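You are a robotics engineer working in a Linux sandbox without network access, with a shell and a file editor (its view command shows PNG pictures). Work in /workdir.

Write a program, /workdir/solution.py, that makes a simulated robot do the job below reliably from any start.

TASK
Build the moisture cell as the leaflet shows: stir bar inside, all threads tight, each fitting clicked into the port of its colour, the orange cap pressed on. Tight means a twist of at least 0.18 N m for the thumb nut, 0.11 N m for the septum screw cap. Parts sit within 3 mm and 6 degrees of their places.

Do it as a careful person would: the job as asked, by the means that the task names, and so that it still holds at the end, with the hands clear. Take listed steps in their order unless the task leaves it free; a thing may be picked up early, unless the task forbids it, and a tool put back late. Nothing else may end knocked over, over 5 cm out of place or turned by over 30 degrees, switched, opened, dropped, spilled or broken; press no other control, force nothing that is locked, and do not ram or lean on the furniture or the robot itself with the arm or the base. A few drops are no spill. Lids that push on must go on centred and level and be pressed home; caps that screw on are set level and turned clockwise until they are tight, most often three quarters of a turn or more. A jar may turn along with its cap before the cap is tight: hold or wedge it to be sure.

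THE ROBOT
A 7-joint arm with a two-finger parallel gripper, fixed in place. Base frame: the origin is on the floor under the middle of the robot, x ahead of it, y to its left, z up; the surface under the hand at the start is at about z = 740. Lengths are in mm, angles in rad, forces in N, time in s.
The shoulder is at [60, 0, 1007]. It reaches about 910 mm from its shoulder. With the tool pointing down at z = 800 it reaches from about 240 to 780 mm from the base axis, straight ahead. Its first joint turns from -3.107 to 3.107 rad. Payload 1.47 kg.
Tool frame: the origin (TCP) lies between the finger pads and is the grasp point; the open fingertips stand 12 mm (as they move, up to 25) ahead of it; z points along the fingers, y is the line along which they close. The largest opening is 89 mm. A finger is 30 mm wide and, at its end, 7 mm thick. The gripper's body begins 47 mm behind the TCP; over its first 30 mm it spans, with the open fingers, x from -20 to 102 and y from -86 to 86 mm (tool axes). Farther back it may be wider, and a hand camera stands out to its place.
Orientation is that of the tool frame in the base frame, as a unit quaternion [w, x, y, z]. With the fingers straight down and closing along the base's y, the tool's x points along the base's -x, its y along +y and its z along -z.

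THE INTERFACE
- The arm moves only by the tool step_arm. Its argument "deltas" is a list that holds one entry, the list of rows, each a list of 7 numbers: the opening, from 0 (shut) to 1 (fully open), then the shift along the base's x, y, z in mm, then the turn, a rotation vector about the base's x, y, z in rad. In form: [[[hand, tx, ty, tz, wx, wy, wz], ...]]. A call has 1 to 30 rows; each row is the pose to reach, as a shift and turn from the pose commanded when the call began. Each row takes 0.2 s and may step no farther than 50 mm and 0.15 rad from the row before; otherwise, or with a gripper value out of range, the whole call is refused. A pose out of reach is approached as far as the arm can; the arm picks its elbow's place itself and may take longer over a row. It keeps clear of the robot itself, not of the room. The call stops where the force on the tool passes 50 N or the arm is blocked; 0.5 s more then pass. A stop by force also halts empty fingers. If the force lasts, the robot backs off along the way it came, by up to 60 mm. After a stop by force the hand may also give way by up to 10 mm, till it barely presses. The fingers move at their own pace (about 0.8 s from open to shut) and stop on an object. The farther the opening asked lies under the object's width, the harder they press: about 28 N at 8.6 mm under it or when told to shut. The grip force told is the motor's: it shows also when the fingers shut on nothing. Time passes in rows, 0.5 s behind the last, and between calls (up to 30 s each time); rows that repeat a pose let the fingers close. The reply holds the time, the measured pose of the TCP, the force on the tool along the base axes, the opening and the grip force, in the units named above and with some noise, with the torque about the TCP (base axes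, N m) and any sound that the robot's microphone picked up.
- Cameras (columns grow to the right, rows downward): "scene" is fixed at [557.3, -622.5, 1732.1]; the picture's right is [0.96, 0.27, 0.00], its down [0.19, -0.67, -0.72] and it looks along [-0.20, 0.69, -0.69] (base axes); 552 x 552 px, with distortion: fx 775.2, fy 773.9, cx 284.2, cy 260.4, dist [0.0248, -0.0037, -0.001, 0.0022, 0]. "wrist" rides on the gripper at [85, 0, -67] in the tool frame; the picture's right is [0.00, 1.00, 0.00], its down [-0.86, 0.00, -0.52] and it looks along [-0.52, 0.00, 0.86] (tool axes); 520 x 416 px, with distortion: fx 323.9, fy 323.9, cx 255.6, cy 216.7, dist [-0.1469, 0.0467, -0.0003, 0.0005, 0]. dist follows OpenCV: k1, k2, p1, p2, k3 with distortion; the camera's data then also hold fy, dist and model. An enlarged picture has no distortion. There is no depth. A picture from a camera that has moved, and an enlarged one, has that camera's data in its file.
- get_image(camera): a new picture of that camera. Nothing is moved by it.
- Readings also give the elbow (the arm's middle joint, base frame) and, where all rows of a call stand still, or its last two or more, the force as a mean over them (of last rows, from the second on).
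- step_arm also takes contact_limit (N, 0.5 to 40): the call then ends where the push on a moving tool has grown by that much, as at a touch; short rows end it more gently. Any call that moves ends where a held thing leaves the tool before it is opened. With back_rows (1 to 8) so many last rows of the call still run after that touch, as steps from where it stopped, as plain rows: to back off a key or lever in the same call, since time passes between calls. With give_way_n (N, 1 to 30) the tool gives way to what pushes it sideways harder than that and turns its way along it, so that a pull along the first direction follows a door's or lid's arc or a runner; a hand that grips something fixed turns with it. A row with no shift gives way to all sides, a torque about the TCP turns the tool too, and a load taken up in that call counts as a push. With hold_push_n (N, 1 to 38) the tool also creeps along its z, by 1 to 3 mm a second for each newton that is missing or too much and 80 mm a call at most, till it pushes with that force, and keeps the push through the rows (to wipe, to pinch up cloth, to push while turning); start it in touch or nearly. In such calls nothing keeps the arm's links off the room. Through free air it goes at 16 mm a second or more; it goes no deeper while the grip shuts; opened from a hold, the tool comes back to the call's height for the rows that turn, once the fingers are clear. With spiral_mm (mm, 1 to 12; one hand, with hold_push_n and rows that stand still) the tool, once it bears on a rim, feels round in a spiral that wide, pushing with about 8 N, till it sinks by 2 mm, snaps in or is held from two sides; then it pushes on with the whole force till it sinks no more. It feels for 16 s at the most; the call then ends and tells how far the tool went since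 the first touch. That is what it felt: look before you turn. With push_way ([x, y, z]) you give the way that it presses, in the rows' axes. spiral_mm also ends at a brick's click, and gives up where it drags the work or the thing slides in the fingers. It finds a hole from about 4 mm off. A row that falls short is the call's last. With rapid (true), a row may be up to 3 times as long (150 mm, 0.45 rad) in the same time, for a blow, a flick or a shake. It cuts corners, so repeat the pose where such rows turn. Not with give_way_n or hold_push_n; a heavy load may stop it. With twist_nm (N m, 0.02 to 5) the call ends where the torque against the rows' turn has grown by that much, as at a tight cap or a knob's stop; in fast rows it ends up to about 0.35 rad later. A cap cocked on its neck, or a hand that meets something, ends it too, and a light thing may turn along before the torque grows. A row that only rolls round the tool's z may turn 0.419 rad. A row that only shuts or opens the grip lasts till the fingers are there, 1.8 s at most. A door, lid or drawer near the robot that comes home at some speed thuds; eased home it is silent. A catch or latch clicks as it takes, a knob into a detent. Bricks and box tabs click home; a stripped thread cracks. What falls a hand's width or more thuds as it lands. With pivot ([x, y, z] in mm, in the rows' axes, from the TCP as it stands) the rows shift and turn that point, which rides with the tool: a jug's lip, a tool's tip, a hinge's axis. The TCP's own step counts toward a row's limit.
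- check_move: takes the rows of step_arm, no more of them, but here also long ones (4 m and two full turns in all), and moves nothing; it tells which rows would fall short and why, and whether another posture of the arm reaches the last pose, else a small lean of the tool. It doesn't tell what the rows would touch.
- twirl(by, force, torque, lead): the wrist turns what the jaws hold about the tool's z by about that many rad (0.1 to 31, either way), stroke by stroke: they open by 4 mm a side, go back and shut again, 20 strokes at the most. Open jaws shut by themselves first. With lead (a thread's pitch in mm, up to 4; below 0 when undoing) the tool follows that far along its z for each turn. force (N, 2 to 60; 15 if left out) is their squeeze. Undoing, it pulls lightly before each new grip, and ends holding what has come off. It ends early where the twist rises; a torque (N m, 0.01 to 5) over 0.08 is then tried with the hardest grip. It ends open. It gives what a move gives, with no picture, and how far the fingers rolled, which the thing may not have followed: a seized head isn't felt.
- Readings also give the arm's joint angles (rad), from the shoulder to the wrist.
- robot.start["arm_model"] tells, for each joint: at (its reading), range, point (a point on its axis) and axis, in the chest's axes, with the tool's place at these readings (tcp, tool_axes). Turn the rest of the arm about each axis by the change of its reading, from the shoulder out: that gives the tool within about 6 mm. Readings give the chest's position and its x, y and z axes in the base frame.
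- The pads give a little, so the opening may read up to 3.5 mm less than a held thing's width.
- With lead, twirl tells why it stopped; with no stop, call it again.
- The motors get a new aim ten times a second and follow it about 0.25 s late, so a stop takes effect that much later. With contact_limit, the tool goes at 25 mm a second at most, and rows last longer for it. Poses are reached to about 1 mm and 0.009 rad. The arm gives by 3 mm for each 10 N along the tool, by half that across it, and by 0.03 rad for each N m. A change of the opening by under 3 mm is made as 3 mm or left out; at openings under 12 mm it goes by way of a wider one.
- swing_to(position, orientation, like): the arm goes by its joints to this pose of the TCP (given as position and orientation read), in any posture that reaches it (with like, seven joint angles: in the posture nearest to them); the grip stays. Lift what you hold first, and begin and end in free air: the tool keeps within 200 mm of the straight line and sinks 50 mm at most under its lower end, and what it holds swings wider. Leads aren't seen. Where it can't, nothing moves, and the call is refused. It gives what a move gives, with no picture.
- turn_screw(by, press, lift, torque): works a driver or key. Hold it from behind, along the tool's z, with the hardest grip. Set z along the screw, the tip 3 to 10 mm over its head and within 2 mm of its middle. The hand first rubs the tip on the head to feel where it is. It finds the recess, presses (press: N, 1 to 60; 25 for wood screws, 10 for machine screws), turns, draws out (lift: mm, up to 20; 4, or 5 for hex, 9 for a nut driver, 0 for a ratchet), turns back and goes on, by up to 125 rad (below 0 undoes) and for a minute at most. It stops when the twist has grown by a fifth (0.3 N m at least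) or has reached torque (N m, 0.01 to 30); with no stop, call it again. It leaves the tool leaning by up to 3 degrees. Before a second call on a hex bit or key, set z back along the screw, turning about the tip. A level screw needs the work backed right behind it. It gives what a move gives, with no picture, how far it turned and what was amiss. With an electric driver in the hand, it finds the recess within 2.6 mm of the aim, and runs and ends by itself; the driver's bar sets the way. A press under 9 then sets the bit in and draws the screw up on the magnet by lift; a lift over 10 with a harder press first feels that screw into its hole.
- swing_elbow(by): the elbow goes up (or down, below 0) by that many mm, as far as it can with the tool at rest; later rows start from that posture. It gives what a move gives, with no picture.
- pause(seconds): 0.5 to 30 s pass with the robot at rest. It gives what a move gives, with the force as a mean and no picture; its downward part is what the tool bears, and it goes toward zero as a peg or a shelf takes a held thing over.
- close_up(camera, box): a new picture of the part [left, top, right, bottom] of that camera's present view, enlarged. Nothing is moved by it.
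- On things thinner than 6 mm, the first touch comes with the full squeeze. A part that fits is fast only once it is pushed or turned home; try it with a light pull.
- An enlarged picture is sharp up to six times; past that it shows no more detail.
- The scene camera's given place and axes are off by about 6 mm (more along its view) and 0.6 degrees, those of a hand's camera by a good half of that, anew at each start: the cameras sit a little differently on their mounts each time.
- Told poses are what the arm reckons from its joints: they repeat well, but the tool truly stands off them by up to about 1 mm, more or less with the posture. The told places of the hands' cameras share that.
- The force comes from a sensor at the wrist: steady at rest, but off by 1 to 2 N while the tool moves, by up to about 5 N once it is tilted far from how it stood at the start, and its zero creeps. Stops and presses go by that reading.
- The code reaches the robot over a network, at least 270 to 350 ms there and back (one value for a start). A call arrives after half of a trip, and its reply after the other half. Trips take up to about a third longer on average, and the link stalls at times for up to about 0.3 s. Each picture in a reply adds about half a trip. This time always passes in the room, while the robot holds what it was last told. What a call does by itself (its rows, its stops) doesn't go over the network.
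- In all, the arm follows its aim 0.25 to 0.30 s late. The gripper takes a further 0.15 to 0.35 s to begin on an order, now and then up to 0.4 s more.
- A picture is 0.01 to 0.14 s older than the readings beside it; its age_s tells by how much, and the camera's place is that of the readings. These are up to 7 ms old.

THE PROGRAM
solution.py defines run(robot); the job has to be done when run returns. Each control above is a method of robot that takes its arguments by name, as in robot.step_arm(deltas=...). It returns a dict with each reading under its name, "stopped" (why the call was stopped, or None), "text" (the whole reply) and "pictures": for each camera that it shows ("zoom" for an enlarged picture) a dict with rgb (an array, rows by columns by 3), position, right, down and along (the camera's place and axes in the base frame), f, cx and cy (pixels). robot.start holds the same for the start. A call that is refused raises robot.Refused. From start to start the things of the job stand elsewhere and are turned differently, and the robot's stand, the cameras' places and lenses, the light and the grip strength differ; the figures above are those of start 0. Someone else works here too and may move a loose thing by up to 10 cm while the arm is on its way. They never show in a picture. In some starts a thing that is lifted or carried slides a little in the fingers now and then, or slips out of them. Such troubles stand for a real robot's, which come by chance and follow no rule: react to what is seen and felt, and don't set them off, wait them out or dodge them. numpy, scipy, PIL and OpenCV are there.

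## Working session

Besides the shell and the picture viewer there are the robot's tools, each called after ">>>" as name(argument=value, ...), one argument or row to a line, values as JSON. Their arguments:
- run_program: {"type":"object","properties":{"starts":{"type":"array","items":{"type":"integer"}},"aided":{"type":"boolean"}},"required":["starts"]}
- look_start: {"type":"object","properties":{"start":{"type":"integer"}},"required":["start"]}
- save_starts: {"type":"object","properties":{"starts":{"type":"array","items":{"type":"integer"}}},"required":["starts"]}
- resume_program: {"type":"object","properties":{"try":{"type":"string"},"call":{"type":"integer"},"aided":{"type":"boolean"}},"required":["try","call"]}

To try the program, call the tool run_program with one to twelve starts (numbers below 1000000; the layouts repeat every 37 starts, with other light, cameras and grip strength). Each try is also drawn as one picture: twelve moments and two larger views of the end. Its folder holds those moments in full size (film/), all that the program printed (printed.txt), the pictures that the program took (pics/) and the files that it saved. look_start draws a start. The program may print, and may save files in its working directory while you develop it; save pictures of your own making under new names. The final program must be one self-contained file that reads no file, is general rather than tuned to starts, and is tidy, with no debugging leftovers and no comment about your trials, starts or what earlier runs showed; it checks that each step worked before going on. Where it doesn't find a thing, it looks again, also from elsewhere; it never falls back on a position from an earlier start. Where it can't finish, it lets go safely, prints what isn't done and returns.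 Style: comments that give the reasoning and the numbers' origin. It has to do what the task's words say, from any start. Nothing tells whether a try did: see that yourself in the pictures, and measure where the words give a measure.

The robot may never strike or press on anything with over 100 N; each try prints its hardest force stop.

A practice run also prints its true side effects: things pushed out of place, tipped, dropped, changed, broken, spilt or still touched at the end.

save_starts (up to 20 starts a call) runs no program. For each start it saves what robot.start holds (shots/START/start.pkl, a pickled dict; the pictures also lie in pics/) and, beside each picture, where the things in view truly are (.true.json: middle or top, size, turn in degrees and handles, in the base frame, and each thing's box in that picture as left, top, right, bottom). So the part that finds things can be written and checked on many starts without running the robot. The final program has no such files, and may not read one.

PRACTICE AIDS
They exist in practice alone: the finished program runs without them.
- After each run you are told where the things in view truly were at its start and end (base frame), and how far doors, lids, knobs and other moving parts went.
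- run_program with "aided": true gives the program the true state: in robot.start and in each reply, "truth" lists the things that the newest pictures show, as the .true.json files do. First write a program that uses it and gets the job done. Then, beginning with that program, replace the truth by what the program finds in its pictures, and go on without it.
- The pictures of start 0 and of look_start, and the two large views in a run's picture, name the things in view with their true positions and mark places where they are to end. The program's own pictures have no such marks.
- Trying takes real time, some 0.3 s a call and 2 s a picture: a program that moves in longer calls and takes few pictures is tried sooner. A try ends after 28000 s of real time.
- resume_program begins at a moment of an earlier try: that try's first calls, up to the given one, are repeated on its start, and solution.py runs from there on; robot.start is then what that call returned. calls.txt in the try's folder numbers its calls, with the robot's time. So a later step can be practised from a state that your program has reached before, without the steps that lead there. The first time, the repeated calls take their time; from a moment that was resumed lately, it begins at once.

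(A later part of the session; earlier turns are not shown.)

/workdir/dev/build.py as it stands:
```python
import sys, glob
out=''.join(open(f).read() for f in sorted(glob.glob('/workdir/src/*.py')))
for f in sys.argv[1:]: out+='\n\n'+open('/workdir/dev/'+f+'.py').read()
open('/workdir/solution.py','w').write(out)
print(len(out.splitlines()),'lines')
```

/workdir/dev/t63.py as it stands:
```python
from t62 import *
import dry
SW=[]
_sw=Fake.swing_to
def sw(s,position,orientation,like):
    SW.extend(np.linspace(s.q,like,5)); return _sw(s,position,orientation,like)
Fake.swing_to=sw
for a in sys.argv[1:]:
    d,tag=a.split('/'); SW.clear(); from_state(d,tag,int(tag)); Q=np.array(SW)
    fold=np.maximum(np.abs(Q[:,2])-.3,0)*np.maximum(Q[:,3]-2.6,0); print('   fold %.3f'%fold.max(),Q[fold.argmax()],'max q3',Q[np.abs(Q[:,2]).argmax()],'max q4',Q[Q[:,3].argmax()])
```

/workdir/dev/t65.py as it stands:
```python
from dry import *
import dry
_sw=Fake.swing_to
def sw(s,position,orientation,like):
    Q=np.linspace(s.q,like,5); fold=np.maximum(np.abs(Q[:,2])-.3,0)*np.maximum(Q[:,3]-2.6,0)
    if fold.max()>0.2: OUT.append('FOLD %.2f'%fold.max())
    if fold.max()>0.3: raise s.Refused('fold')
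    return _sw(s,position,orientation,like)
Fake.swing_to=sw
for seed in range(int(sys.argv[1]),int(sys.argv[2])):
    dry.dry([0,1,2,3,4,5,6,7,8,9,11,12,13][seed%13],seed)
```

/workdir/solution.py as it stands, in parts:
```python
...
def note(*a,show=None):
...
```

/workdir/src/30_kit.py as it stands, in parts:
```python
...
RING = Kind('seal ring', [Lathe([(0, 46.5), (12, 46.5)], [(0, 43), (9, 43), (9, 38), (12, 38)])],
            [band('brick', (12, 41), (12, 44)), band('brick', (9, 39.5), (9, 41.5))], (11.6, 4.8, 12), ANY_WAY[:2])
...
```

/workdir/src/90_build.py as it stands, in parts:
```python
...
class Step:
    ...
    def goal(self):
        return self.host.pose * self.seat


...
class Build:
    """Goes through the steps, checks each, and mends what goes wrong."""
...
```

```bash
cd /workdir; cut -c1-190 runs/041_start313/log.txt; cd dev; cat > y11.py <<'E'
_bi3=Build.__init__
def _bi4(self,robot):
    _bi3(self,robot)
    st=self.to_do[0]; st.thing.pose=None; self.eyes.lost[st.thing]=st.goal(RING.middle); self.arm.opening=self.arm.width
Build.__init__=_bi4
E
python build.py hook y1 y9 y11
```

```text
71 step_arm (1, array([ 0.,  0.,  0., 30.,  0.,  0.,  0.]), {}) t 180.4 p [367.6, 437.3, 922.5] F [0.1, 0.3, -0.9] T [-0.04, 0.01, 0.0] w 10.8 28.3 5.1s
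72 swing_to {} t 181.5 p [367.6, 437.5, 922.9] F [0.0, 0.1, -0.6] T [0.0, -0.01, 0.01] w 10.8 27.5 q [0.934, 0.258, 0.026, 1.845, -0.007, 1.044, 1.749] dq 0.03 3.6s
73 step_arm (1, array([  0.  ,  -0.27,   0.13, -29.73,   0.  ,  -0.  ,  -0.  ]), {}) t 182.8 p [366.5, 437.3, 892.7] F [0.0, 0.1, -0.4] T [0.0, -0.01, 0.02] w 10.8 28.2 4.1s
74 close_up None
# in hand [-0.49  0.66 -3.33] [-0.05 -0.05 -0.  ] 0.42
# sight glass cell [ 0.67 -0.06 -0.01] 0.64
75 step_arm (3, array([  0.  ,   1.5 ,   0.26, -11.53,  -0.  ,   0.  ,  -0.  ]), {'contact_limit': 7}) t 185.7 p [368.4, 438.1, 882.4] F [0.1, 0.2, -0.3] T [-0.02, 0.0, 0.01] w 10.8 27.7 8.5
76 step_arm (1, array([ 0.  , -0.27, -0.27, -0.55,  0.  ,  0.  ,  0.  ]), {}) t 186.8 p [368.5, 438.3, 881.2] F [0.3, 0.1, -0.3] T [0.0, 0.03, 0.01] w 10.8 27.7 3.8s
77 step_arm (1, array([ 0.  , -0.22, -0.25,  0.03,  0.  ,  0.  ,  0.  ]), {}) t 188.0 p [368.0, 437.1, 881.9] F [-0.1, 0.1, -0.5] T [-0.01, 0.01, 0.01] w 10.8 28.1 4.6s
78 step_arm (6, array([  0. ,  -0. ,  -0. , -14.7,   0. ,   0. ,   0. ]), {'contact_limit': 4.0}) t 190.4 p [368.7, 438.3, 870.6] F [0.2, -0.4, 1.1] T [-0.04, -0.02, 0.02] w 10.8 28.4 stoppe
# touch 1.36 [ 0.3  -0.5   1.6  -0.03 -0.03  0.01]
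79 step_arm (2, array([ 0.  , -0.52, -1.59, -4.72,  0.  , -0.  , -0.  ]), {}) t 191.7 p [368.7, 437.8, 870.7] F [0.5, 0.6, 6.9] T [-0.06, 0.0, 0.02] w 10.8 28.3 8.0s
# pushed 0.46 [ 0.6   0.5   7.4  -0.05 -0.01  0.01] False
80 step_arm (2, array([ 0.  ,  1.59,  1.94,  6.38,  0.01, -0.01,  0.  ]), {}) t 193.1 p [369.5, 437.4, 872.5] F [0.1, 0.0, -0.1] T [-0.01, 0.01, 0.0] w 10.8 27.4 7.1s
81 step_arm (2, array([0.24, 0.  , 0.  , 0.  , 0.  , 0.  , 0.  ]), {}) t 194.8 p [369.2, 437.4, 872.3] F [0.1, 0.22, -0.32] T [-0.03, -0.01, 0.01] w 21.6 0.1 5.6s
82 step_arm (5, array([ 0.24,  0.  ,  0.  , 12.  ,  0.  ,  0.  ,  0.  ]), {}) t 196.7 p [369.4, 437.5, 884.4] F [0.2, 0.3, -0.4] T [-0.04, 0.03, 0.02] w 21.6 0.1 3.6s
83 step_arm (1, array([ 0.24,  0.  ,  0.  , 30.  ,  0.  ,  0.  ,  0.  ]), {}) t 197.8 p [369.0, 437.8, 913.8] F [-0.1, 0.1, -0.4] T [-0.02, -0.02, 0.01] w 21.6 0.0 2.2s
84 close_up None
# in hand [-0.39 -0.05  0.29] [-0. -0.  0.] 0.09
# in hand [ 0.07 -0.39 -0.11] [ 0. -0. -0.] 0.08
# in hand [ 0.03 -0.    0.1 ] [ 0.  0. -0.] 0.1
85 close_up None
# sight glass cell [ 0.69 -0.26 -0.03] 0.58
# on cell seal ring [ 0.13  0.28 -0.09] [0.8  0.7  0.18 0.09 0.05]
truth [('seal ring', array([ -0.47,  -0.28, 104.04]), 0)]
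=== STATE 03 call 85
86 step_arm (1, array([ 0.24,  0.  ,  0.  , 15.  ,  0.  ,  0.  ,  0.  ]), {}) t 202.3 p [369.0, 437.7, 929.2] F [-0.1, 0.1, 0.0] T [-0.02, -0.02, 0.02] w 21.6 0.1 3.8s
87 step_arm (2, array([1., 0., 0., 0., 0., 0., 0.]), {}) t 204.6 p [369.1, 437.9, 929.5] F [0.05, 0.18, -0.27] T [-0.03, -0.02, 0.02] w 88.8 0.2 4.6s
END 414.3453907966614
2712 lines
```

>>> resume_program(
  try="037_start313",
  call=135,
  aided=true,
)

```text
start 313: the program ran to its end; ended at 481 s after 91 calls; force stops 0; side effects: none; picture: runs/042_start313/film.png
truly, at the start (base frame, mm): glass cell middle [208.0, 589.0, 776.0], turned 128.0 degrees; cell stir bar middle [104.0, 408.0, 744.0], turned -112.0 degrees; seal ring middle [-12.0, 649.0, 746.0], turned 19.0 degrees; cell lid middle [221.0, 305.0, 754.0], turned 167.0 degrees; septum middle [46.0, 430.0, 748.0], turned 92.0 degrees; sieve cartridge middle [399.0, 284.0, 769.0], turned 52.0 degrees; thumb nut middle [378.0, 218.0, 748.0], turned 78.0 degrees; thumb nut middle [154.0, 444.0, 748.0], turned 115.0 degrees; septum screw cap middle [201.0, 489.0, 750.0], turned -37.0 degrees; platinum electrode middle [516.0, 278.0, 798.0], turned -48.0 degrees; dosing tip middle [582.0, 203.0, 795.0], turned -48.0 degrees; drain tube middle [549.0, 240.0, 795.0], turned -48.0 degrees; port stopper middle [608.0, 134.0, 748.0], turned -158.0 degrees; drying tube middle [646.0, 289.0, 750.0], turned -72.0 degrees; drying tube cap middle [488.0, 49.0, 753.0], turned 45.0 degrees; septum stand middle [94.0, 532.0, 747.0], turned -45.0 degrees
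truly, at the end (base frame, mm): glass cell middle [339.0, 410.0, 811.0], turned 174.0 degrees; cell stir bar middle [341.0, 409.0, 783.0], turned -161.0 degrees; seal ring middle [339.0, 409.0, 844.0], turned 166.0 degrees; cell lid middle [221.0, 305.0, 754.0], turned 167.0 degrees; septum middle [46.0, 430.0, 748.0], turned 92.0 degrees; sieve cartridge middle [399.0, 284.0, 769.0], turned 52.0 degrees; thumb nut middle [378.0, 218.0, 748.0], turned 78.0 degrees; thumb nut middle [154.0, 444.0, 748.0], turned 115.0 degrees; septum screw cap middle [201.0, 489.0, 750.0], turned -37.0 degrees; platinum electrode middle [516.0, 278.0, 798.0], turned -48.0 degrees; dosing tip middle [582.0, 203.0, 795.0], turned -48.0 degrees; drain tube middle [549.0, 240.0, 795.0], turned -48.0 degrees; port stopper middle [608.0, 134.0, 748.0], turned -158.0 degrees; drying tube middle [646.0, 289.0, 750.0], turned -72.0 degrees; drying tube cap middle [488.0, 49.0, 753.0], turned 45.0 degrees; moisture cell leaflet middle [444.0, 632.0, 873.0], turned -37.0 degrees
Stopped: dev stop. Not done: lid, thumb nut, thumb nut, septum, septum screw cap, drying tube, sieve cartridge, orange cap, dosing tip, electrode, port stopper, drain tube.
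```

```bash
cd /workdir; grep -E "^#|truth" runs/042_start313/log.txt | cut -c1-170; grep -n "contact_limit': 6" runs/042_start313/log.txt | cut -c1-330
```

```text
# sight glass cell [0.64 0.51 0.21] 0.73
# on cell seal ring [ 0.45 -0.26  1.33] [0. 0. 0. 0. 0.]
# sight glass cell [0.58 0.72 0.05] 0.77
# on cell seal ring [0.21 0.38 0.87] [0. 0. 0. 0. 0.]
# sight glass cell [0.29 0.8  0.08] 0.64
# on cell seal ring [-0.32  0.22  1.04] [0. 0. 0. 0. 0.]
# find seal ring 0.71
# fallen seal ring 0.58 (array([455.53, 443.84, 745.46]), array([ 0.,  0., -1.]))
# plan seal ring None
# park seal ring
# flipped seal ring 0.67 0.57 (0.18249674141407013, 0.3793998956680298)
# inspect seal ring [ 0.15 -0.19  0.  ] 0.67 0.57
# in hand [0.03 0.26 0.1 ] [-0. -0.  0.] 0.73
# in hand [ 2.81  0.67 -2.31] [ 0.01 -0.01 -0.  ] 0.66
# in hand [0.29 0.37 0.08] [-0.    0.02  0.  ] 0.08
# in hand [-0.13 -0.42 -0.16] [ 0.  0. -0.] 0.08
# in hand [ 0.19  0.06 -0.1 ] [-0.  0.  0.] 0.08
# find seal ring 0.77
# fallen seal ring 0.74 (array([592.9 , -24.83, 745.46]), array([0., 0., 1.]))
# bar [2.68 0.8  0.  ] 0.74 0.41
# plan seal ring (np.float64(3.425), np.float64(4.4787329902758063e-10), np.float64(9.651721876690506e-11), array([ 0.,  0., -1.]), array([ 0. , 40.7,  6.8]))
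# flipped seal ring 0.87 0.72 (0.23669788241386414, 0.20438426733016968)
# inspect seal ring [ 0.03 -0.33  0.  ] 0.87 0.72
# in hand [ 0.75 -0.08 -0.59] [-0.01  0.    0.  ] 0.87
# in hand [ 0.68  0.07 -0.55] [-0.01 -0.    0.  ] 0.8
# sight glass cell [1.88 0.7  0.04] 0.65
# touch 2.59 [ 0.   -0.3   0.9  -0.05 -0.01  0.  ]
# pushed 1.39 [ 0.3   0.1   7.2  -0.05  0.    0.01] False
# in hand [ 0.1   0.25 -0.16] [-0.01 -0.   -0.  ] 0.11
# in hand [-0.25 -0.28 -0.08] [-0.01 -0.    0.  ] 0.09
# in hand [0.46 0.05 0.22] [-0.01  0.01 -0.  ] 0.11
# sight glass cell [1.03 0.2  0.04] 0.55
# on cell seal ring [ 0.45 -0.27 -0.12] [0.79 0.49 0.1  0.06 0.04]
truth [('seal ring', array([  0.24,   0.43, 104.04]), 0)]
55:111 step_arm (16, array([ 0.17, 22.33, 73.72, 21.61,  0.  ,  0.  ,  0.  ]), {'contact_limit': 6}) t 384.1 p [646.0, 19.0, 803.8] F [-0.6, 0.6, -1.9] T [-0.29, -0.05, 0.13] w 16.1 0.0 13.8s
```

View /workdir/runs/042_start313/film.png

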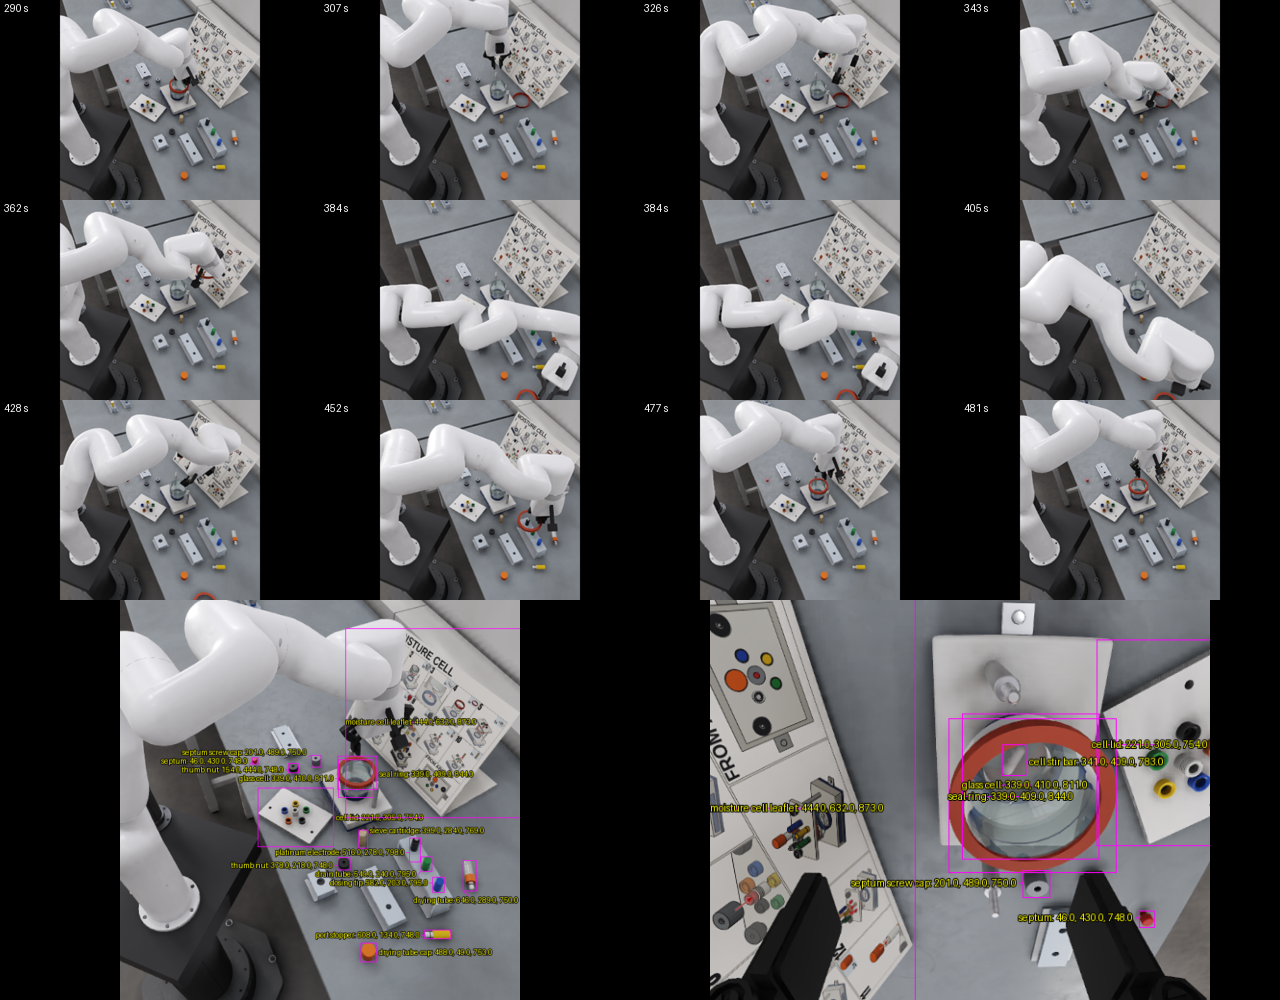

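```bash
cd /workdir; for d in runs/037_*; do echo "$(basename $d): $(tr '\n' ' ' < $d/printed.txt | cut -c1-330)"; done; for f in runs/03[3-6]*/log.txt; do grep -H "# TROUBLE" $f | cut -c6-140; done | head -60
```

```text
037_start308: The moisture cell is built. 
037_start309: The moisture cell is built. 
037_start310: Trying again: the arm stopped on its way (the held thing left the tool; the commanded pose is now the measured one). Trying again: the arm stopped on its way (the held thing left the tool; the commanded pose is now the measured one). The moisture cell is built. 
037_start311: The moisture cell is built. 
037_start312: The moisture cell is built. 
037_start313: Trying again: the seal ring is not at its place. Trying again: the fingers did not close on the seal ring. Trying again: the seal ring could not be taken. Trying again: the fingers did not close on the seal ring. Trying again: the seal ring could not be taken. Trying again: the fingers did not close on the seal ring. Stopped: th
037_start314: The moisture cell is built. 
037_start32: Trying again: the fingers did not close on the orange cap. The moisture cell is built. 
037_start33: Trying again: the fingers can not get at the seal ring. Trying again: the fingers can not get at the seal ring. Trying again: the fingers can not get at the seal ring. Trying again: the fingers can not get at the seal ring. Trying again: the fingers can not get at the seal ring. Trying again: the fingers can not get at the seal 
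037_start34: Trying again: the fingers met something on their way to the glass cell. The moisture cell is built. 
037_start35: Trying again: the fingers did not close on the thumb nut. The moisture cell is built. 
037_start36: The moisture cell is built. 
033_start23/log.txt:# TROUBLE the arm stopped on its way (the held thing left the tool; the commanded pose is now the measured one)
033_start23/log.txt:# TROUBLE the arm stopped on its way (the force on the tool passed its limit at 50 N (the readings are from after t
033_start24/log.txt:# TROUBLE the fingers met something on their way to the stir bar
033_start24/log.txt:# TROUBLE the fingers met something on their way to the stir bar
035_start21/log.txt:# TROUBLE the arm stopped on its way (the held thing left the tool; the commanded pose is now the measured one)
035_start21/log.txt:# TROUBLE the fingers did not close on the seal ring
035_start61/log.txt:# TROUBLE the fingers met something on their way to the stir bar
035_start61/log.txt:# TROUBLE the fingers met something on their way to the stir bar
035_start61/log.txt:# TROUBLE the fingers did not close on the septum screw cap
035_start63/log.txt:# TROUBLE the arm stopped on its way (the held thing left the tool; the commanded pose is now the measured one)
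035_start64/log.txt:# TROUBLE the arm stopped on its way (the held thing left the tool; the commanded pose is now the measured one)
036_start297/log.txt:# TROUBLE the fingers can not get at the port stopper
036_start297/log.txt:# TROUBLE the hand stopped on its way up (stopped in row 1: the held thing left the tool; the commanded pose is no
036_start297/log.txt:# TROUBLE the arm stopped on its way (the held thing left the tool; the commanded pose is now the measured one)
036_start300/log.txt:# TROUBLE the arm stopped on its way (the held thing left the tool; the commanded pose is now the measured one)
036_start304/log.txt:# TROUBLE the arm stopped on its way (the held thing left the tool; the commanded pose is now the measured one)
036_start305/log.txt:# TROUBLE the fingers met something on their way to the drying tube
```

```bash
cd /workdir/dev; sed -i "1s/.*/SKIP=(); RESUME=None/" y1.py; (python t63.py 040_start33/00 036_start297/00 2>&1 | cut -c1-420) & (python t65.py 100 102 2>&1 | cut -c1-420); wait; python final.py /workdir/solution.py
```

```text
9 100 ok 282 calls 72s | HIT hand/glass cell in stir bar -10.4; HIT hand/glass cell in seal ring -4.2; HIT load/glass cell in dosing tip -10.3; HIT hand/septum screw cap in dosing tip -0.3; HIT load/glass cell in electrode -10.3; HIT hand/septum screw cap in electrode -0.3; HIT load/glass cell in drain tube -10.3
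11 101 ok 290 calls 49s | HIT hand/glass cell in stir bar -10.4; HIT hand/glass cell in seal ring -4.2; park thumb nut; HIT load/glass cell in dosing tip -10.3; HIT load/glass cell in electrode -10.3; HIT load/glass cell in drain tube -10.3
040_start33 ok 61s glaell 0.5+0.0; stibar 1.5+0.0; HIT hand/glass cell in stir bar -10.4; park seal ring; seaing 3.4+0.0; HIT hand/glass cell in seal ring -4.2; lidlid 2.4+0.0; thunut 2.4+0.0; thunut 2.4+0.0; septum 2.8+0.0; sepcap 0.9+1.9; dryube 4.2+2.0; siedge 2.0+0.0; oracap 0.7+0.0; dostip 2.3+0.0; HIT load/glass cell in dosing tip -10.3; HIT hand/septum screw cap in dosing tip -0.3; eleode 2.3+0.0; HIT load/gla
   fold 0.000 [ 1.06 -0.46 -0.4   2.07 -0.17  1.49 -2.43] max q3 [ 1.06 -0.46 -0.4   2.07 -0.17  1.49 -2.43] max q4 [ 0.76 -0.47 -0.2   2.79 -0.25  0.43 -2.91]
036_start297 ok 61s park port stopper; glaell 1.6+0.0; stibar 1.5+0.0; HIT hand/glass cell in stir bar -10.4; seaing 3.4+0.0; HIT hand/glass cell in seal ring -4.2; lidlid 2.4+0.0; park thumb nut; thunut 2.4+0.0; thunut 2.4+0.0; septum 4.5+0.0; sepcap 0.9+0.0; dryube 3.2+1.5; siedge 2.0+0.0; oracap 0.7+0.0; dostip 1.1+0.0; HIT load/glass cell in dosing tip -10.3; eleode 1.1+0.0; HIT load/glass cell in electrode -10.3
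   fold 0.000 [ 0.99  0.04  0.03  1.64 -0.    1.45 -2.12] max q3 [-0.03  0.46  0.04  1.55  0.8   2.01 -2.34] max q4 [-0.47 -0.32  0.    2.93 -0.61  0.71 -0.87]
unused [('run', 2575)]
unused local edges {'eye'}
False 2582 lines; long: []
```

```bash
cd /workdir; rm -rf /tmp/src_043; cp -r src /tmp/src_043; cp solution.py /tmp/solution_043.py; grep -c "note(" solution.py
```

```text
0
```

>>> run_program(
  starts=[315,317,320,322,325,326,327,329,336,339,345,350],
)

```text
start 315: the program ran to its end; ended at 1160 s after 432 calls; force stops 1, the hardest at 50 N; side effects: none; picture: runs/043_start315/film.png
truly, at the start (base frame, mm): glass cell middle [353.0, 487.0, 776.0], turned -41.0 degrees; cell stir bar middle [292.0, 536.0, 744.0], turned -104.0 degrees; seal ring middle [201.0, 621.0, 746.0], turned 9.0 degrees; cell lid middle [369.0, 231.0, 754.0], turned 66.0 degrees; septum middle [516.0, 437.0, 748.0], turned -5.0 degrees; sieve cartridge middle [635.0, 412.0, 769.0], turned 9.0 degrees; thumb nut middle [501.0, 532.0, 748.0], turned 75.0 degrees; thumb nut middle [287.0, 337.0, 748.0], turned -133.0 degrees; septum screw cap middle [139.0, 528.0, 750.0], turned 169.0 degrees; platinum electrode middle [667.0, 289.0, 798.0], turned -57.0 degrees; dosing tip middle [721.0, 205.0, 795.0], turned -57.0 degrees; drain tube middle [694.0, 247.0, 795.0], turned -57.0 degrees; port stopper middle [761.0, 48.0, 748.0], turned -145.0 degrees; drying tube middle [619.0, 199.0, 750.0], turned -130.0 degrees; drying tube cap middle [689.0, -2.0, 753.0], turned 102.0 degrees; sieve stand middle [490.0, 80.0, 753.0], turned -45.0 degrees
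truly, at the end (base frame, mm): glass cell middle [480.0, 338.0, 811.0], turned 152.0 degrees; cell lid middle [480.0, 339.0, 864.0], turned -45.0 degrees; thumb nut middle [448.0, 397.0, 868.0], turned 56.0 degrees; thumb nut middle [539.0, 307.0, 868.0], turned 159.0 degrees; septum screw cap middle [480.0, 339.0, 880.0], turned -38.0 degrees; platinum electrode middle [467.0, 364.0, 862.0], turned 175.0 degrees; dosing tip middle [505.0, 326.0, 859.0], turned 171.0 degrees; drain tube middle [452.0, 335.0, 859.0], turned 98.0 degrees; port stopper middle [475.0, 311.0, 877.0], turned -76.0 degrees; drying tube middle [499.0, 359.0, 885.0], turned -179.0 degrees; drying tube cap middle [499.0, 359.0, 922.0], turned -21.0 degrees; electrode holder stand middle [693.0, 247.0, 772.0], turned -57.0 degrees; sieve stand middle [490.0, 80.0, 753.0], turned -45.0 degrees; septum stand middle [235.0, 462.0, 747.0], turned -45.0 degrees; moisture cell leaflet middle [617.0, 623.0, 873.0], turned -47.0 degrees; stopper stand middle [603.0, 89.0, 754.0], turned -59.0 degrees
The moisture cell is built.

start 317: the program ran to its end; ended at 1244 s after 476 calls; force stops 0; side effects: none; picture: runs/043_start317/film.png
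truly, at the start (base frame, mm): glass cell middle [269.0, 375.0, 776.0], turned 0.0 degrees; cell stir bar middle [419.0, 620.0, 744.0], turned 87.0 degrees; seal ring middle [124.0, 742.0, 746.0], turned 165.0 degrees; cell lid middle [410.0, 257.0, 754.0], turned -46.0 degrees; septum middle [390.0, 643.0, 748.0], turned -152.0 degrees; sieve cartridge middle [587.0, 300.0, 769.0], turned 136.0 degrees; thumb nut middle [562.0, 266.0, 748.0], turned -155.0 degrees; thumb nut middle [180.0, 476.0, 748.0], turned 160.0 degrees; septum screw cap middle [339.0, 543.0, 750.0], turned -148.0 degrees; platinum electrode middle [652.0, 262.0, 798.0], turned -39.0 degrees; dosing tip middle [729.0, 199.0, 795.0], turned -39.0 degrees; drain tube middle [691.0, 230.0, 795.0], turned -39.0 degrees; port stopper middle [630.0, 450.0, 748.0], turned 49.0 degrees; drying tube middle [643.0, 374.0, 750.0], turned -170.0 degrees; drying tube cap middle [839.0, 320.0, 753.0], turned 164.0 degrees; sieve stand middle [490.0, 151.0, 753.0], turned -45.0 degrees
truly, at the end (base frame, mm): glass cell middle [480.0, 409.0, 811.0], turned -62.0 degrees; cell stir bar middle [477.0, 394.0, 783.0], turned 61.0 degrees; cell lid middle [480.0, 409.0, 864.0], turned -45.0 degrees; septum middle [479.0, 409.0, 879.0], turned -16.0 degrees; thumb nut middle [448.0, 468.0, 868.0], turned -178.0 degrees; thumb nut middle [539.0, 378.0, 868.0], turned 112.0 degrees; septum screw cap middle [480.0, 409.0, 880.0], turned -162.0 degrees; platinum electrode middle [467.0, 434.0, 862.0], turned -102.0 degrees; dosing tip middle [504.0, 396.0, 859.0], turned 69.0 degrees; drain tube middle [452.0, 405.0, 859.0], turned -7.0 degrees; port stopper middle [475.0, 381.0, 877.0], turned -126.0 degrees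; drying tube middle [499.0, 429.0, 885.0], turned -73.0 degrees; drying tube cap middle [499.0, 429.0, 922.0], turned -70.0 degrees; moisture cell leaflet middle [667.0, 628.0, 873.0], turned -45.0 degrees; septum stand middle [235.0, 532.0, 747.0], turned -45.0 degrees; sieve stand middle [490.0, 151.0, 753.0], turned -45.0 degrees
The moisture cell is built.

start 320: the program ran to its end; ended at 1245 s after 497 calls; force stops 0; side effects: none; picture: runs/043_start320/film.png
truly, at the start (base frame, mm): glass cell middle [619.0, 315.0, 776.0], turned 74.0 degrees; cell stir bar middle [403.0, 257.0, 744.0], turned 2.0 degrees; seal ring middle [508.0, 506.0, 746.0], turned 38.0 degrees; cell lid middle [372.0, 79.0, 754.0], turned -99.0 degrees; septum middle [659.0, 232.0, 748.0], turned -105.0 degrees; sieve cartridge middle [625.0, 83.0, 769.0], turned -167.0 degrees; thumb nut middle [598.0, 155.0, 748.0], turned -144.0 degrees; thumb nut middle [325.0, 273.0, 748.0], turned 95.0 degrees; septum screw cap middle [363.0, 387.0, 750.0], turned 163.0 degrees; platinum electrode middle [612.0, -174.0, 798.0], turned -98.0 degrees; dosing tip middle [598.0, -273.0, 795.0], turned -98.0 degrees; drain tube middle [605.0, -223.0, 795.0], turned -98.0 degrees; port stopper middle [368.0, -244.0, 748.0], turned 102.0 degrees; drying tube middle [317.0, -39.0, 750.0], turned 36.0 degrees; drying tube cap middle [555.0, -78.0, 753.0], turned 30.0 degrees; sieve stand middle [353.0, -140.0, 753.0], turned -90.0 degrees
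truly, at the end (base frame, mm): glass cell middle [529.0, 50.0, 811.0], turned 59.0 degrees; cell stir bar middle [528.0, 54.0, 783.0], turned -168.0 degrees; seal ring middle [529.0, 50.0, 844.0], turned -96.0 degrees; cell lid middle [528.0, 50.0, 864.0], turned -90.0 degrees; thumb nut middle [548.0, -14.0, 868.0], turned -7.0 degrees; thumb nut middle [548.0, 114.0, 868.0], turned 52.0 degrees; septum screw cap middle [528.0, 50.0, 880.0], turned 123.0 degrees; platinum electrode middle [537.0, 77.0, 862.0], turned -86.0 degrees; dosing tip middle [537.0, 23.0, 859.0], turned 106.0 degrees; drain tube middle [506.0, 66.0, 859.0], turned 16.0 degrees; port stopper middle [506.0, 33.0, 877.0], turned -120.0 degrees; drying tube middle [556.0, 50.0, 885.0], turned -83.0 degrees; drying tube cap middle [556.0, 50.0, 922.0], turned 122.0 degrees; sieve stand middle [353.0, -140.0, 753.0], turned -90.0 degrees; septum stand middle [443.0, 310.0, 747.0], turned -90.0 degrees; moisture cell leaflet middle [830.0, 134.0, 873.0], turned -91.0 degrees
Trying again: the fingers met something on their way to the stir bar.
Trying again: the fingers met something on their way to the stir bar.
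The moisture cell is built.

start 322: the program ran to its end; ended at 1175 s after 456 calls; force stops 0; side effects: none; picture: runs/043_start322/film.png
truly, at the start (base frame, mm): glass cell middle [305.0, 552.0, 776.0], turned -145.0 degrees; cell stir bar middle [211.0, 407.0, 744.0], turned 61.0 degrees; seal ring middle [393.0, 732.0, 746.0], turned 140.0 degrees; cell lid middle [285.0, 313.0, 754.0], turned -55.0 degrees; septum middle [143.0, 611.0, 748.0], turned -170.0 degrees; sieve cartridge middle [748.0, 102.0, 769.0], turned -36.0 degrees; thumb nut middle [436.0, 216.0, 748.0], turned -170.0 degrees; thumb nut middle [39.0, 582.0, 748.0], turned -136.0 degrees; septum screw cap middle [513.0, 486.0, 750.0], turned 138.0 degrees; platinum electrode middle [593.0, 256.0, 798.0], turned -41.0 degrees; dosing tip middle [668.0, 189.0, 795.0], turned -41.0 degrees; drain tube middle [630.0, 223.0, 795.0], turned -41.0 degrees; port stopper middle [582.0, 43.0, 748.0], turned -5.0 degrees; drying tube middle [778.0, 191.0, 750.0], turned -137.0 degrees; drying tube cap middle [673.0, 277.0, 753.0], turned -7.0 degrees; sieve stand middle [455.0, 115.0, 753.0], turned -45.0 degrees
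truly, at the end (base frame, mm): glass cell middle [444.0, 374.0, 811.0], turned 152.0 degrees; seal ring middle [445.0, 374.0, 844.0], turned 160.0 degrees; cell lid middle [445.0, 373.0, 864.0], turned -45.0 degrees; thumb nut middle [503.0, 342.0, 868.0], turned -98.0 degrees; thumb nut middle [413.0, 433.0, 868.0], turned -174.0 degrees; septum screw cap middle [445.0, 373.0, 880.0], turned 161.0 degrees; platinum electrode middle [432.0, 398.0, 862.0], turned -114.0 degrees; dosing tip middle [470.0, 361.0, 859.0], turned 64.0 degrees; drain tube middle [417.0, 369.0, 859.0], turned -10.0 degrees; port stopper middle [441.0, 346.0, 877.0], turned -90.0 degrees; drying tube middle [465.0, 393.0, 885.0], turned -23.0 degrees; drying tube cap middle [465.0, 393.0, 922.0], turned 20.0 degrees; electrode holder stand middle [630.0, 222.0, 772.0], turned -41.0 degrees; sieve stand middle [455.0, 115.0, 753.0], turned -45.0 degrees; moisture cell leaflet middle [696.0, 514.0, 873.0], turned -41.0 degrees; septum stand middle [200.0, 497.0, 747.0], turned -45.0 degrees
The moisture cell is built.

start 325: the program ran to its end; ended at 1285 s after 496 calls; force stops 0; side effects: none; picture: runs/043_start325/film.png
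truly, at the start (base frame, mm): glass cell middle [384.0, 450.0, 776.0], turned 37.0 degrees; cell stir bar middle [594.0, 353.0, 744.0], turned -121.0 degrees; seal ring middle [354.0, 740.0, 746.0], turned -172.0 degrees; cell lid middle [406.0, 206.0, 754.0], turned 149.0 degrees; septum middle [244.0, 519.0, 748.0], turned -72.0 degrees; sieve cartridge middle [567.0, 155.0, 769.0], turned 175.0 degrees; thumb nut middle [508.0, 446.0, 748.0], turned 63.0 degrees; thumb nut middle [453.0, 402.0, 748.0], turned 98.0 degrees; septum screw cap middle [224.0, 336.0, 750.0], turned -89.0 degrees; platinum electrode middle [666.0, 244.0, 798.0], turned -72.0 degrees; dosing tip middle [697.0, 149.0, 795.0], turned -72.0 degrees; drain tube middle [682.0, 196.0, 795.0], turned -72.0 degrees; port stopper middle [608.0, 394.0, 748.0], turned 59.0 degrees; drying tube middle [679.0, 313.0, 750.0], turned -62.0 degrees; drying tube cap middle [749.0, -62.0, 753.0], turned -122.0 degrees; septum stand middle [271.0, 426.0, 747.0], turned -45.0 degrees
truly, at the end (base frame, mm): glass cell middle [514.0, 304.0, 811.0], turned 9.0 degrees; cell lid middle [516.0, 302.0, 864.0], turned -45.0 degrees; thumb nut middle [484.0, 362.0, 868.0], turned -84.0 degrees; thumb nut middle [574.0, 272.0, 868.0], turned -166.0 degrees; septum screw cap middle [516.0, 302.0, 880.0], turned 54.0 degrees; platinum electrode middle [503.0, 327.0, 862.0], turned 12.0 degrees; dosing tip middle [540.0, 290.0, 859.0], turned -96.0 degrees; drain tube middle [488.0, 298.0, 859.0], turned 178.0 degrees; port stopper middle [511.0, 275.0, 877.0], turned -40.0 degrees; drying tube middle [535.0, 322.0, 885.0], turned -47.0 degrees; drying tube cap middle [535.0, 322.0, 922.0], turned -105.0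 degrees; electrode holder stand middle [681.0, 196.0, 772.0], turned -72.0 degrees; moisture cell leaflet middle [673.0, 536.0, 873.0], turned -44.0 degrees; sieve stand middle [525.0, 45.0, 753.0], turned -45.0 degrees; septum stand middle [271.0, 426.0, 747.0], turned -45.0 degrees; stopper stand middle [656.0, 62.0, 754.0], turned -45.0 degrees
The moisture cell is built.

start 326: the program ran to its end; ended at 1182 s after 464 calls; force stops 0; side effects: none; picture: runs/043_start326/film.png
truly, at the start (base frame, mm): glass cell middle [56.0, 543.0, 776.0], turned 115.0 degrees; cell stir bar middle [82.0, 429.0, 744.0], turned -45.0 degrees; seal ring middle [339.0, 566.0, 746.0], turned -34.0 degrees; cell lid middle [314.0, 214.0, 754.0], turned -37.0 degrees; septum middle [239.0, 335.0, 748.0], turned 102.0 degrees; sieve cartridge middle [617.0, 30.0, 769.0], turned 145.0 degrees; thumb nut middle [482.0, 461.0, 748.0], turned 89.0 degrees; thumb nut middle [-7.0, 473.0, 748.0], turned 173.0 degrees; septum screw cap middle [302.0, 478.0, 750.0], turned 48.0 degrees; platinum electrode middle [578.0, 201.0, 798.0], turned -35.0 degrees; dosing tip middle [659.0, 143.0, 795.0], turned -35.0 degrees; drain tube middle [618.0, 172.0, 795.0], turned -35.0 degrees; port stopper middle [592.0, 332.0, 748.0], turned -8.0 degrees; drying tube middle [541.0, 334.0, 750.0], turned -51.0 degrees; drying tube cap middle [476.0, 26.0, 753.0], turned 40.0 degrees; sieve stand middle [419.0, 80.0, 753.0], turned -45.0 degrees
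truly, at the end (base frame, mm): glass cell middle [409.0, 338.0, 811.0], turned -76.0 degrees; seal ring middle [409.0, 338.0, 844.0], turned 121.0 degrees; cell lid middle [409.0, 338.0, 864.0], turned -45.0 degrees; septum middle [409.0, 338.0, 879.0], turned -24.0 degrees; thumb nut middle [468.0, 307.0, 868.0], turned -113.0 degrees; thumb nut middle [378.0, 397.0, 868.0], turned -76.0 degrees; septum screw cap middle [409.0, 338.0, 880.0], turned -171.0 degrees; platinum electrode middle [396.0, 363.0, 862.0], turned 167.0 degrees; dosing tip middle [434.0, 326.0, 859.0], turned -6.0 degrees; drain tube middle [381.0, 334.0, 859.0], turned -93.0 degrees; port stopper middle [405.0, 311.0, 877.0], turned -105.0 degrees; drying tube middle [429.0, 358.0, 885.0], turned -1.0 degrees; drying tube cap middle [429.0, 358.0, 922.0], turned -85.0 degrees; sieve stand middle [419.0, 80.0, 753.0], turned -45.0 degrees; septum stand middle [165.0, 462.0, 747.0], turned -45.0 degrees; moisture cell leaflet middle [611.0, 563.0, 873.0], turned -40.0 degrees
The moisture cell is built.

start 327: the program ran to its end; ended at 1157 s after 447 calls; force stops 0; side effects: none; picture: runs/043_start327/film.png
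truly, at the start (base frame, mm): glass cell middle [330.0, 592.0, 776.0], turned 117.0 degrees; cell stir bar middle [201.0, 389.0, 744.0], turned 153.0 degrees; seal ring middle [183.0, 695.0, 746.0], turned -8.0 degrees; cell lid middle [256.0, 288.0, 754.0], turned 40.0 degrees; septum middle [152.0, 572.0, 748.0], turned 131.0 degrees; sieve cartridge middle [512.0, 419.0, 769.0], turned -178.0 degrees; thumb nut middle [295.0, 180.0, 748.0], turned 57.0 degrees; thumb nut middle [-4.0, 592.0, 748.0], turned 172.0 degrees; septum screw cap middle [225.0, 454.0, 750.0], turned -112.0 degrees; platinum electrode middle [593.0, 291.0, 798.0], turned -33.0 degrees; dosing tip middle [677.0, 236.0, 795.0], turned -33.0 degrees; drain tube middle [635.0, 263.0, 795.0], turned -33.0 degrees; port stopper middle [503.0, -19.0, 748.0], turned 53.0 degrees; drying tube middle [428.0, 222.0, 750.0], turned -99.0 degrees; drying tube cap middle [651.0, 93.0, 753.0], turned -178.0 degrees; septum stand middle [129.0, 497.0, 747.0], turned -45.0 degrees
truly, at the end (base frame, mm): glass cell middle [374.0, 373.0, 811.0], turned -23.0 degrees; cell lid middle [373.0, 373.0, 864.0], turned -45.0 degrees; septum middle [373.0, 373.0, 879.0], turned -68.0 degrees; thumb nut middle [433.0, 342.0, 868.0], turned 6.0 degrees; thumb nut middle [342.0, 433.0, 868.0], turned -32.0 degrees; septum screw cap middle [373.0, 373.0, 880.0], turned 58.0 degrees; platinum electrode middle [360.0, 398.0, 862.0], turned -125.0 degrees; dosing tip middle [398.0, 360.0, 859.0], turned 59.0 degrees; drain tube middle [345.0, 368.0, 859.0], turned -31.0 degrees; port stopper middle [369.0, 345.0, 877.0], turned -74.0 degrees; drying tube middle [393.0, 393.0, 885.0], turned -45.0 degrees; drying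 tube cap middle [393.0, 393.0, 922.0], turned 66.0 degrees; sieve stand middle [384.0, 115.0, 753.0], turned -45.0 degrees; septum stand middle [129.0, 497.0, 747.0], turned -45.0 degrees; moisture cell leaflet middle [662.0, 484.0, 873.0], turned -46.0 degrees; stopper stand middle [515.0, 133.0, 754.0], turned -45.0 degrees
Trying again: the fingers did not close on the septum screw cap.
The moisture cell is built.

start 329: the program ran to its end; ended at 1253 s after 470 calls; force stops 0; side effects: none; picture: runs/043_start329/film.png
truly, at the start (base frame, mm): glass cell middle [343.0, 542.0, 776.0], turned 43.0 degrees; cell stir bar middle [118.0, 489.0, 744.0], turned -69.0 degrees; seal ring middle [316.0, 760.0, 746.0], turned -30.0 degrees; cell lid middle [315.0, 324.0, 754.0], turned -40.0 degrees; septum middle [396.0, 184.0, 748.0], turned -144.0 degrees; sieve cartridge middle [608.0, 307.0, 769.0], turned -141.0 degrees; thumb nut middle [285.0, 627.0, 748.0], turned 68.0 degrees; thumb nut middle [103.0, 624.0, 748.0], turned 7.0 degrees; septum screw cap middle [428.0, 606.0, 750.0], turned -34.0 degrees; platinum electrode middle [665.0, 376.0, 798.0], turned -47.0 degrees; dosing tip middle [732.0, 302.0, 795.0], turned -47.0 degrees; drain tube middle [699.0, 339.0, 795.0], turned -47.0 degrees; port stopper middle [657.0, 60.0, 748.0], turned -62.0 degrees; drying tube middle [514.0, 295.0, 750.0], turned 31.0 degrees; drying tube cap middle [465.0, 241.0, 753.0], turned -136.0 degrees; septum stand middle [235.0, 532.0, 747.0], turned -45.0 degrees
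truly, at the end (base frame, mm): glass cell middle [480.0, 408.0, 811.0], turned -16.0 degrees; seal ring middle [480.0, 408.0, 844.0], turned -51.0 degrees; cell lid middle [480.0, 409.0, 864.0], turned -46.0 degrees; septum middle [480.0, 409.0, 879.0], turned 60.0 degrees; thumb nut middle [448.0, 468.0, 868.0], turned 12.0 degrees; thumb nut middle [539.0, 378.0, 868.0], turned -82.0 degrees; septum screw cap middle [480.0, 409.0, 880.0], turned -39.0 degrees; platinum electrode middle [467.0, 434.0, 862.0], turned -124.0 degrees; dosing tip middle [504.0, 396.0, 859.0], turned 53.0 degrees; drain tube middle [452.0, 405.0, 859.0], turned -87.0 degrees; port stopper middle [475.0, 382.0, 877.0], turned -76.0 degrees; drying tube middle [500.0, 429.0, 885.0], turned -135.0 degrees; drying tube cap middle [500.0, 429.0, 922.0], turned -145.0 degrees; septum stand middle [235.0, 532.0, 747.0], turned -45.0 degrees; electrode holder stand middle [698.0, 338.0, 772.0], turned -48.0 degrees; sieve stand middle [490.0, 151.0, 753.0], turned -45.0 degrees
The moisture cell is built.

start 336: the program ran to its end; ended at 1884 s after 763 calls; force stops 0; side effects: none; picture: runs/043_start336/film.png
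truly, at the start (base frame, mm): glass cell middle [367.0, 584.0, 776.0], turned 74.0 degrees; cell stir bar middle [117.0, 608.0, 744.0], turned -8.0 degrees; seal ring middle [295.0, 695.0, 746.0], turned -58.0 degrees; cell lid middle [348.0, 309.0, 754.0], turned -37.0 degrees; septum middle [136.0, 535.0, 748.0], turned 105.0 degrees; sieve cartridge middle [607.0, 84.0, 769.0], turned -128.0 degrees; thumb nut middle [230.0, 418.0, 748.0], turned 23.0 degrees; thumb nut middle [180.0, 780.0, 748.0], turned -96.0 degrees; septum screw cap middle [108.0, 460.0, 750.0], turned -111.0 degrees; platinum electrode middle [644.0, 334.0, 798.0], turned -55.0 degrees; dosing tip middle [701.0, 251.0, 795.0], turned -55.0 degrees; drain tube middle [673.0, 293.0, 795.0], turned -55.0 degrees; port stopper middle [445.0, 198.0, 748.0], turned 146.0 degrees; drying tube middle [506.0, 247.0, 750.0], turned 16.0 degrees; drying tube cap middle [743.0, 131.0, 753.0], turned 14.0 degrees; sieve stand middle [490.0, 151.0, 753.0], turned -45.0 degrees
truly, at the end (base frame, mm): glass cell middle [480.0, 409.0, 811.0], turned 49.0 degrees; seal ring middle [480.0, 409.0, 844.0], turned -88.0 degrees; cell lid middle [480.0, 410.0, 864.0], turned -45.0 degrees; sieve cartridge middle [500.0, 431.0, 902.0], turned -86.0 degrees; thumb nut middle [539.0, 378.0, 868.0], turned -28.0 degrees; thumb nut middle [448.0, 468.0, 868.0], turned -147.0 degrees; septum screw cap middle [480.0, 410.0, 880.0], turned -150.0 degrees; platinum electrode middle [644.0, 334.0, 798.0], turned -55.0 degrees; dosing tip middle [701.0, 251.0, 795.0], turned -55.0 degrees; drain tube middle [673.0, 293.0, 795.0], turned -55.0 degrees; drying tube middle [500.0, 430.0, 886.0], turned 128.0 degrees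; septum stand middle [235.0, 532.0, 747.0], turned -45.0 degrees
Trying again: the sieve cartridge is not home and stands 4 mm over its seat.
Trying again: the sieve cartridge was not found.
Trying again: the sieve cartridge was not found.
Trying again: the sieve cartridge was not found.
Trying again: the sieve cartridge was not found.
Trying again: the sieve cartridge was not found.
Stopped: the sieve cartridge was not found. Not done: sieve cartridge, orange cap, dosing tip, electrode, port stopper, drain tube.

start 339: the program ran to its end; ended at 1354 s after 557 calls; force stops 0; side effects: none; picture: runs/043_start339/film.png
truly, at the start (base frame, mm): glass cell middle [380.0, 608.0, 776.0], turned 32.0 degrees; cell stir bar middle [166.0, 687.0, 744.0], turned -110.0 degrees; seal ring middle [62.0, 629.0, 746.0], turned 151.0 degrees; cell lid middle [308.0, 383.0, 754.0], turned -64.0 degrees; septum middle [234.0, 783.0, 748.0], turned 146.0 degrees; sieve cartridge middle [587.0, 106.0, 769.0], turned -149.0 degrees; thumb nut middle [323.0, 721.0, 748.0], turned -18.0 degrees; thumb nut middle [248.0, 717.0, 748.0], turned -163.0 degrees; septum screw cap middle [311.0, 537.0, 750.0], turned 103.0 degrees; platinum electrode middle [609.0, 297.0, 798.0], turned -41.0 degrees; dosing tip middle [684.0, 231.0, 795.0], turned -41.0 degrees; drain tube middle [647.0, 264.0, 795.0], turned -41.0 degrees; port stopper middle [658.0, 372.0, 748.0], turned 108.0 degrees; drying tube middle [379.0, 281.0, 750.0], turned 44.0 degrees; drying tube cap middle [425.0, 280.0, 753.0], turned 9.0 degrees; septum stand middle [200.0, 568.0, 747.0], turned -45.0 degrees
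truly, at the end (base frame, mm): glass cell middle [444.0, 445.0, 811.0], turned 163.0 degrees; seal ring middle [444.0, 444.0, 844.0], turned 109.0 degrees; cell lid middle [444.0, 445.0, 864.0], turned -45.0 degrees; thumb nut middle [413.0, 503.0, 868.0], turned -32.0 degrees; thumb nut middle [503.0, 413.0, 868.0], turned 151.0 degrees; septum screw cap middle [444.0, 445.0, 880.0], turned 56.0 degrees; platinum electrode middle [432.0, 470.0, 862.0], turned -38.0 degrees; dosing tip middle [469.0, 432.0, 859.0], turned 144.0 degrees; drain tube middle [417.0, 441.0, 859.0], turned 54.0 degrees; port stopper middle [440.0, 417.0, 877.0], turned -75.0 degrees; drying tube middle [464.0, 465.0, 885.0], turned -60.0 degrees; drying tube cap middle [464.0, 465.0, 922.0], turned 37.0 degrees; moisture cell leaflet middle [653.0, 596.0, 873.0], turned -40.0 degrees; septum stand middle [200.0, 568.0, 747.0], turned -45.0 degrees; sieve stand middle [455.0, 186.0, 753.0], turned -45.0 degrees; electrode holder stand middle [645.0, 263.0, 772.0], turned -41.0 degrees
Trying again: the drying tube does not go in.
Trying again: the hand stopped on its way up (stopped in row 3: the held thing left the tool; the commanded pose is now the measured one).
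The moisture cell is built.

start 345: the program ran to its end; ended at 1323 s after 546 calls; force stops 0; side effects: none; picture: runs/043_start345/film.png
truly, at the start (base frame, mm): glass cell middle [197.0, 627.0, 776.0], turned 9.0 degrees; cell stir bar middle [368.0, 514.0, 744.0], turned -114.0 degrees; seal ring middle [519.0, 703.0, 746.0], turned 122.0 degrees; cell lid middle [396.0, 297.0, 754.0], turned -51.0 degrees; sieve cartridge middle [654.0, 288.0, 769.0], turned 141.0 degrees; thumb nut middle [254.0, 380.0, 748.0], turned -161.0 degrees; thumb nut middle [434.0, 162.0, 748.0], turned -32.0 degrees; septum screw cap middle [208.0, 428.0, 750.0], turned 147.0 degrees; platinum electrode middle [723.0, 331.0, 798.0], turned -49.0 degrees; dosing tip middle [789.0, 256.0, 795.0], turned -49.0 degrees; drain tube middle [756.0, 293.0, 795.0], turned -49.0 degrees; port stopper middle [552.0, 226.0, 748.0], turned -136.0 degrees; drying tube middle [771.0, 68.0, 750.0], turned -81.0 degrees; drying tube cap middle [657.0, -26.0, 753.0], turned 103.0 degrees; septum stand middle [271.0, 497.0, 747.0], turned -45.0 degrees
truly, at the end (base frame, mm): glass cell middle [515.0, 374.0, 811.0], turned -22.0 degrees; cell stir bar middle [521.0, 369.0, 783.0], turned -137.0 degrees; seal ring middle [515.0, 374.0, 844.0], turned 96.0 degrees; cell lid middle [515.0, 373.0, 864.0], turned -45.0 degrees; septum middle [515.0, 373.0, 879.0], turned 43.0 degrees; thumb nut middle [574.0, 342.0, 868.0], turned 158.0 degrees; thumb nut middle [484.0, 433.0, 868.0], turned -16.0 degrees; septum screw cap middle [515.0, 373.0, 880.0], turned 124.0 degrees; platinum electrode middle [502.0, 398.0, 862.0], turned -111.0 degrees; dosing tip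 middle [540.0, 360.0, 859.0], turned 66.0 degrees; drain tube middle [487.0, 369.0, 859.0], turned -26.0 degrees; port stopper middle [511.0, 345.0, 877.0], turned -32.0 degrees; drying tube middle [535.0, 393.0, 885.0], turned 135.0 degrees; drying tube cap middle [535.0, 393.0, 922.0], turned 177.0 degrees; sieve stand middle [523.0, 134.0, 753.0], turned -52.0 degrees; septum stand middle [271.0, 497.0, 747.0], turned -45.0 degrees
Trying again: the arm stopped on its way (the held thing left the tool; the commanded pose is now the measured one).
The moisture cell is built.

start 350: the program ran to its end; ended at 1135 s after 436 calls; force stops 0; side effects: none; picture: runs/043_start350/film.png
truly, at the start (base frame, mm): glass cell middle [208.0, 589.0, 776.0], turned 128.0 degrees; cell stir bar middle [104.0, 408.0, 744.0], turned -112.0 degrees; seal ring middle [-12.0, 649.0, 746.0], turned 19.0 degrees; cell lid middle [221.0, 305.0, 754.0], turned 167.0 degrees; septum middle [46.0, 430.0, 748.0], turned 92.0 degrees; sieve cartridge middle [399.0, 284.0, 769.0], turned 52.0 degrees; thumb nut middle [378.0, 218.0, 748.0], turned 78.0 degrees; thumb nut middle [154.0, 444.0, 748.0], turned 115.0 degrees; septum screw cap middle [201.0, 489.0, 750.0], turned -37.0 degrees; platinum electrode middle [516.0, 278.0, 798.0], turned -48.0 degrees; dosing tip middle [582.0, 203.0, 795.0], turned -48.0 degrees; drain tube middle [549.0, 240.0, 795.0], turned -48.0 degrees; port stopper middle [608.0, 134.0, 748.0], turned -158.0 degrees; drying tube middle [646.0, 289.0, 750.0], turned -72.0 degrees; drying tube cap middle [488.0, 49.0, 753.0], turned 45.0 degrees; septum stand middle [94.0, 532.0, 747.0], turned -45.0 degrees
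truly, at the end (base frame, mm): glass cell middle [339.0, 409.0, 811.0], turned 47.0 degrees; cell lid middle [338.0, 410.0, 864.0], turned -45.0 degrees; thumb nut middle [397.0, 378.0, 868.0], turned 7.0 degrees; thumb nut middle [307.0, 468.0, 868.0], turned 159.0 degrees; septum screw cap middle [338.0, 410.0, 880.0], turned -98.0 degrees; platinum electrode middle [325.0, 434.0, 862.0], turned 111.0 degrees; dosing tip middle [363.0, 397.0, 859.0], turned -58.0 degrees; drain tube middle [310.0, 405.0, 859.0], turned -87.0 degrees; port stopper middle [333.0, 381.0, 878.0], turned -74.0 degrees; drying tube middle [358.0, 429.0, 885.0], turned 150.0 degrees; drying tube cap middle [358.0, 429.0, 922.0], turned 116.0 degrees; moisture cell leaflet middle [444.0, 632.0, 873.0], turned -37.0 degrees; septum stand middle [94.0, 532.0, 747.0], turned -45.0 degrees; sieve stand middle [349.0, 151.0, 753.0], turned -45.0 degrees; electrode holder stand middle [548.0, 240.0, 772.0], turned -49.0 degrees; stopper stand middle [479.0, 168.0, 754.0], turned -45.0 degrees
The moisture cell is built.
```

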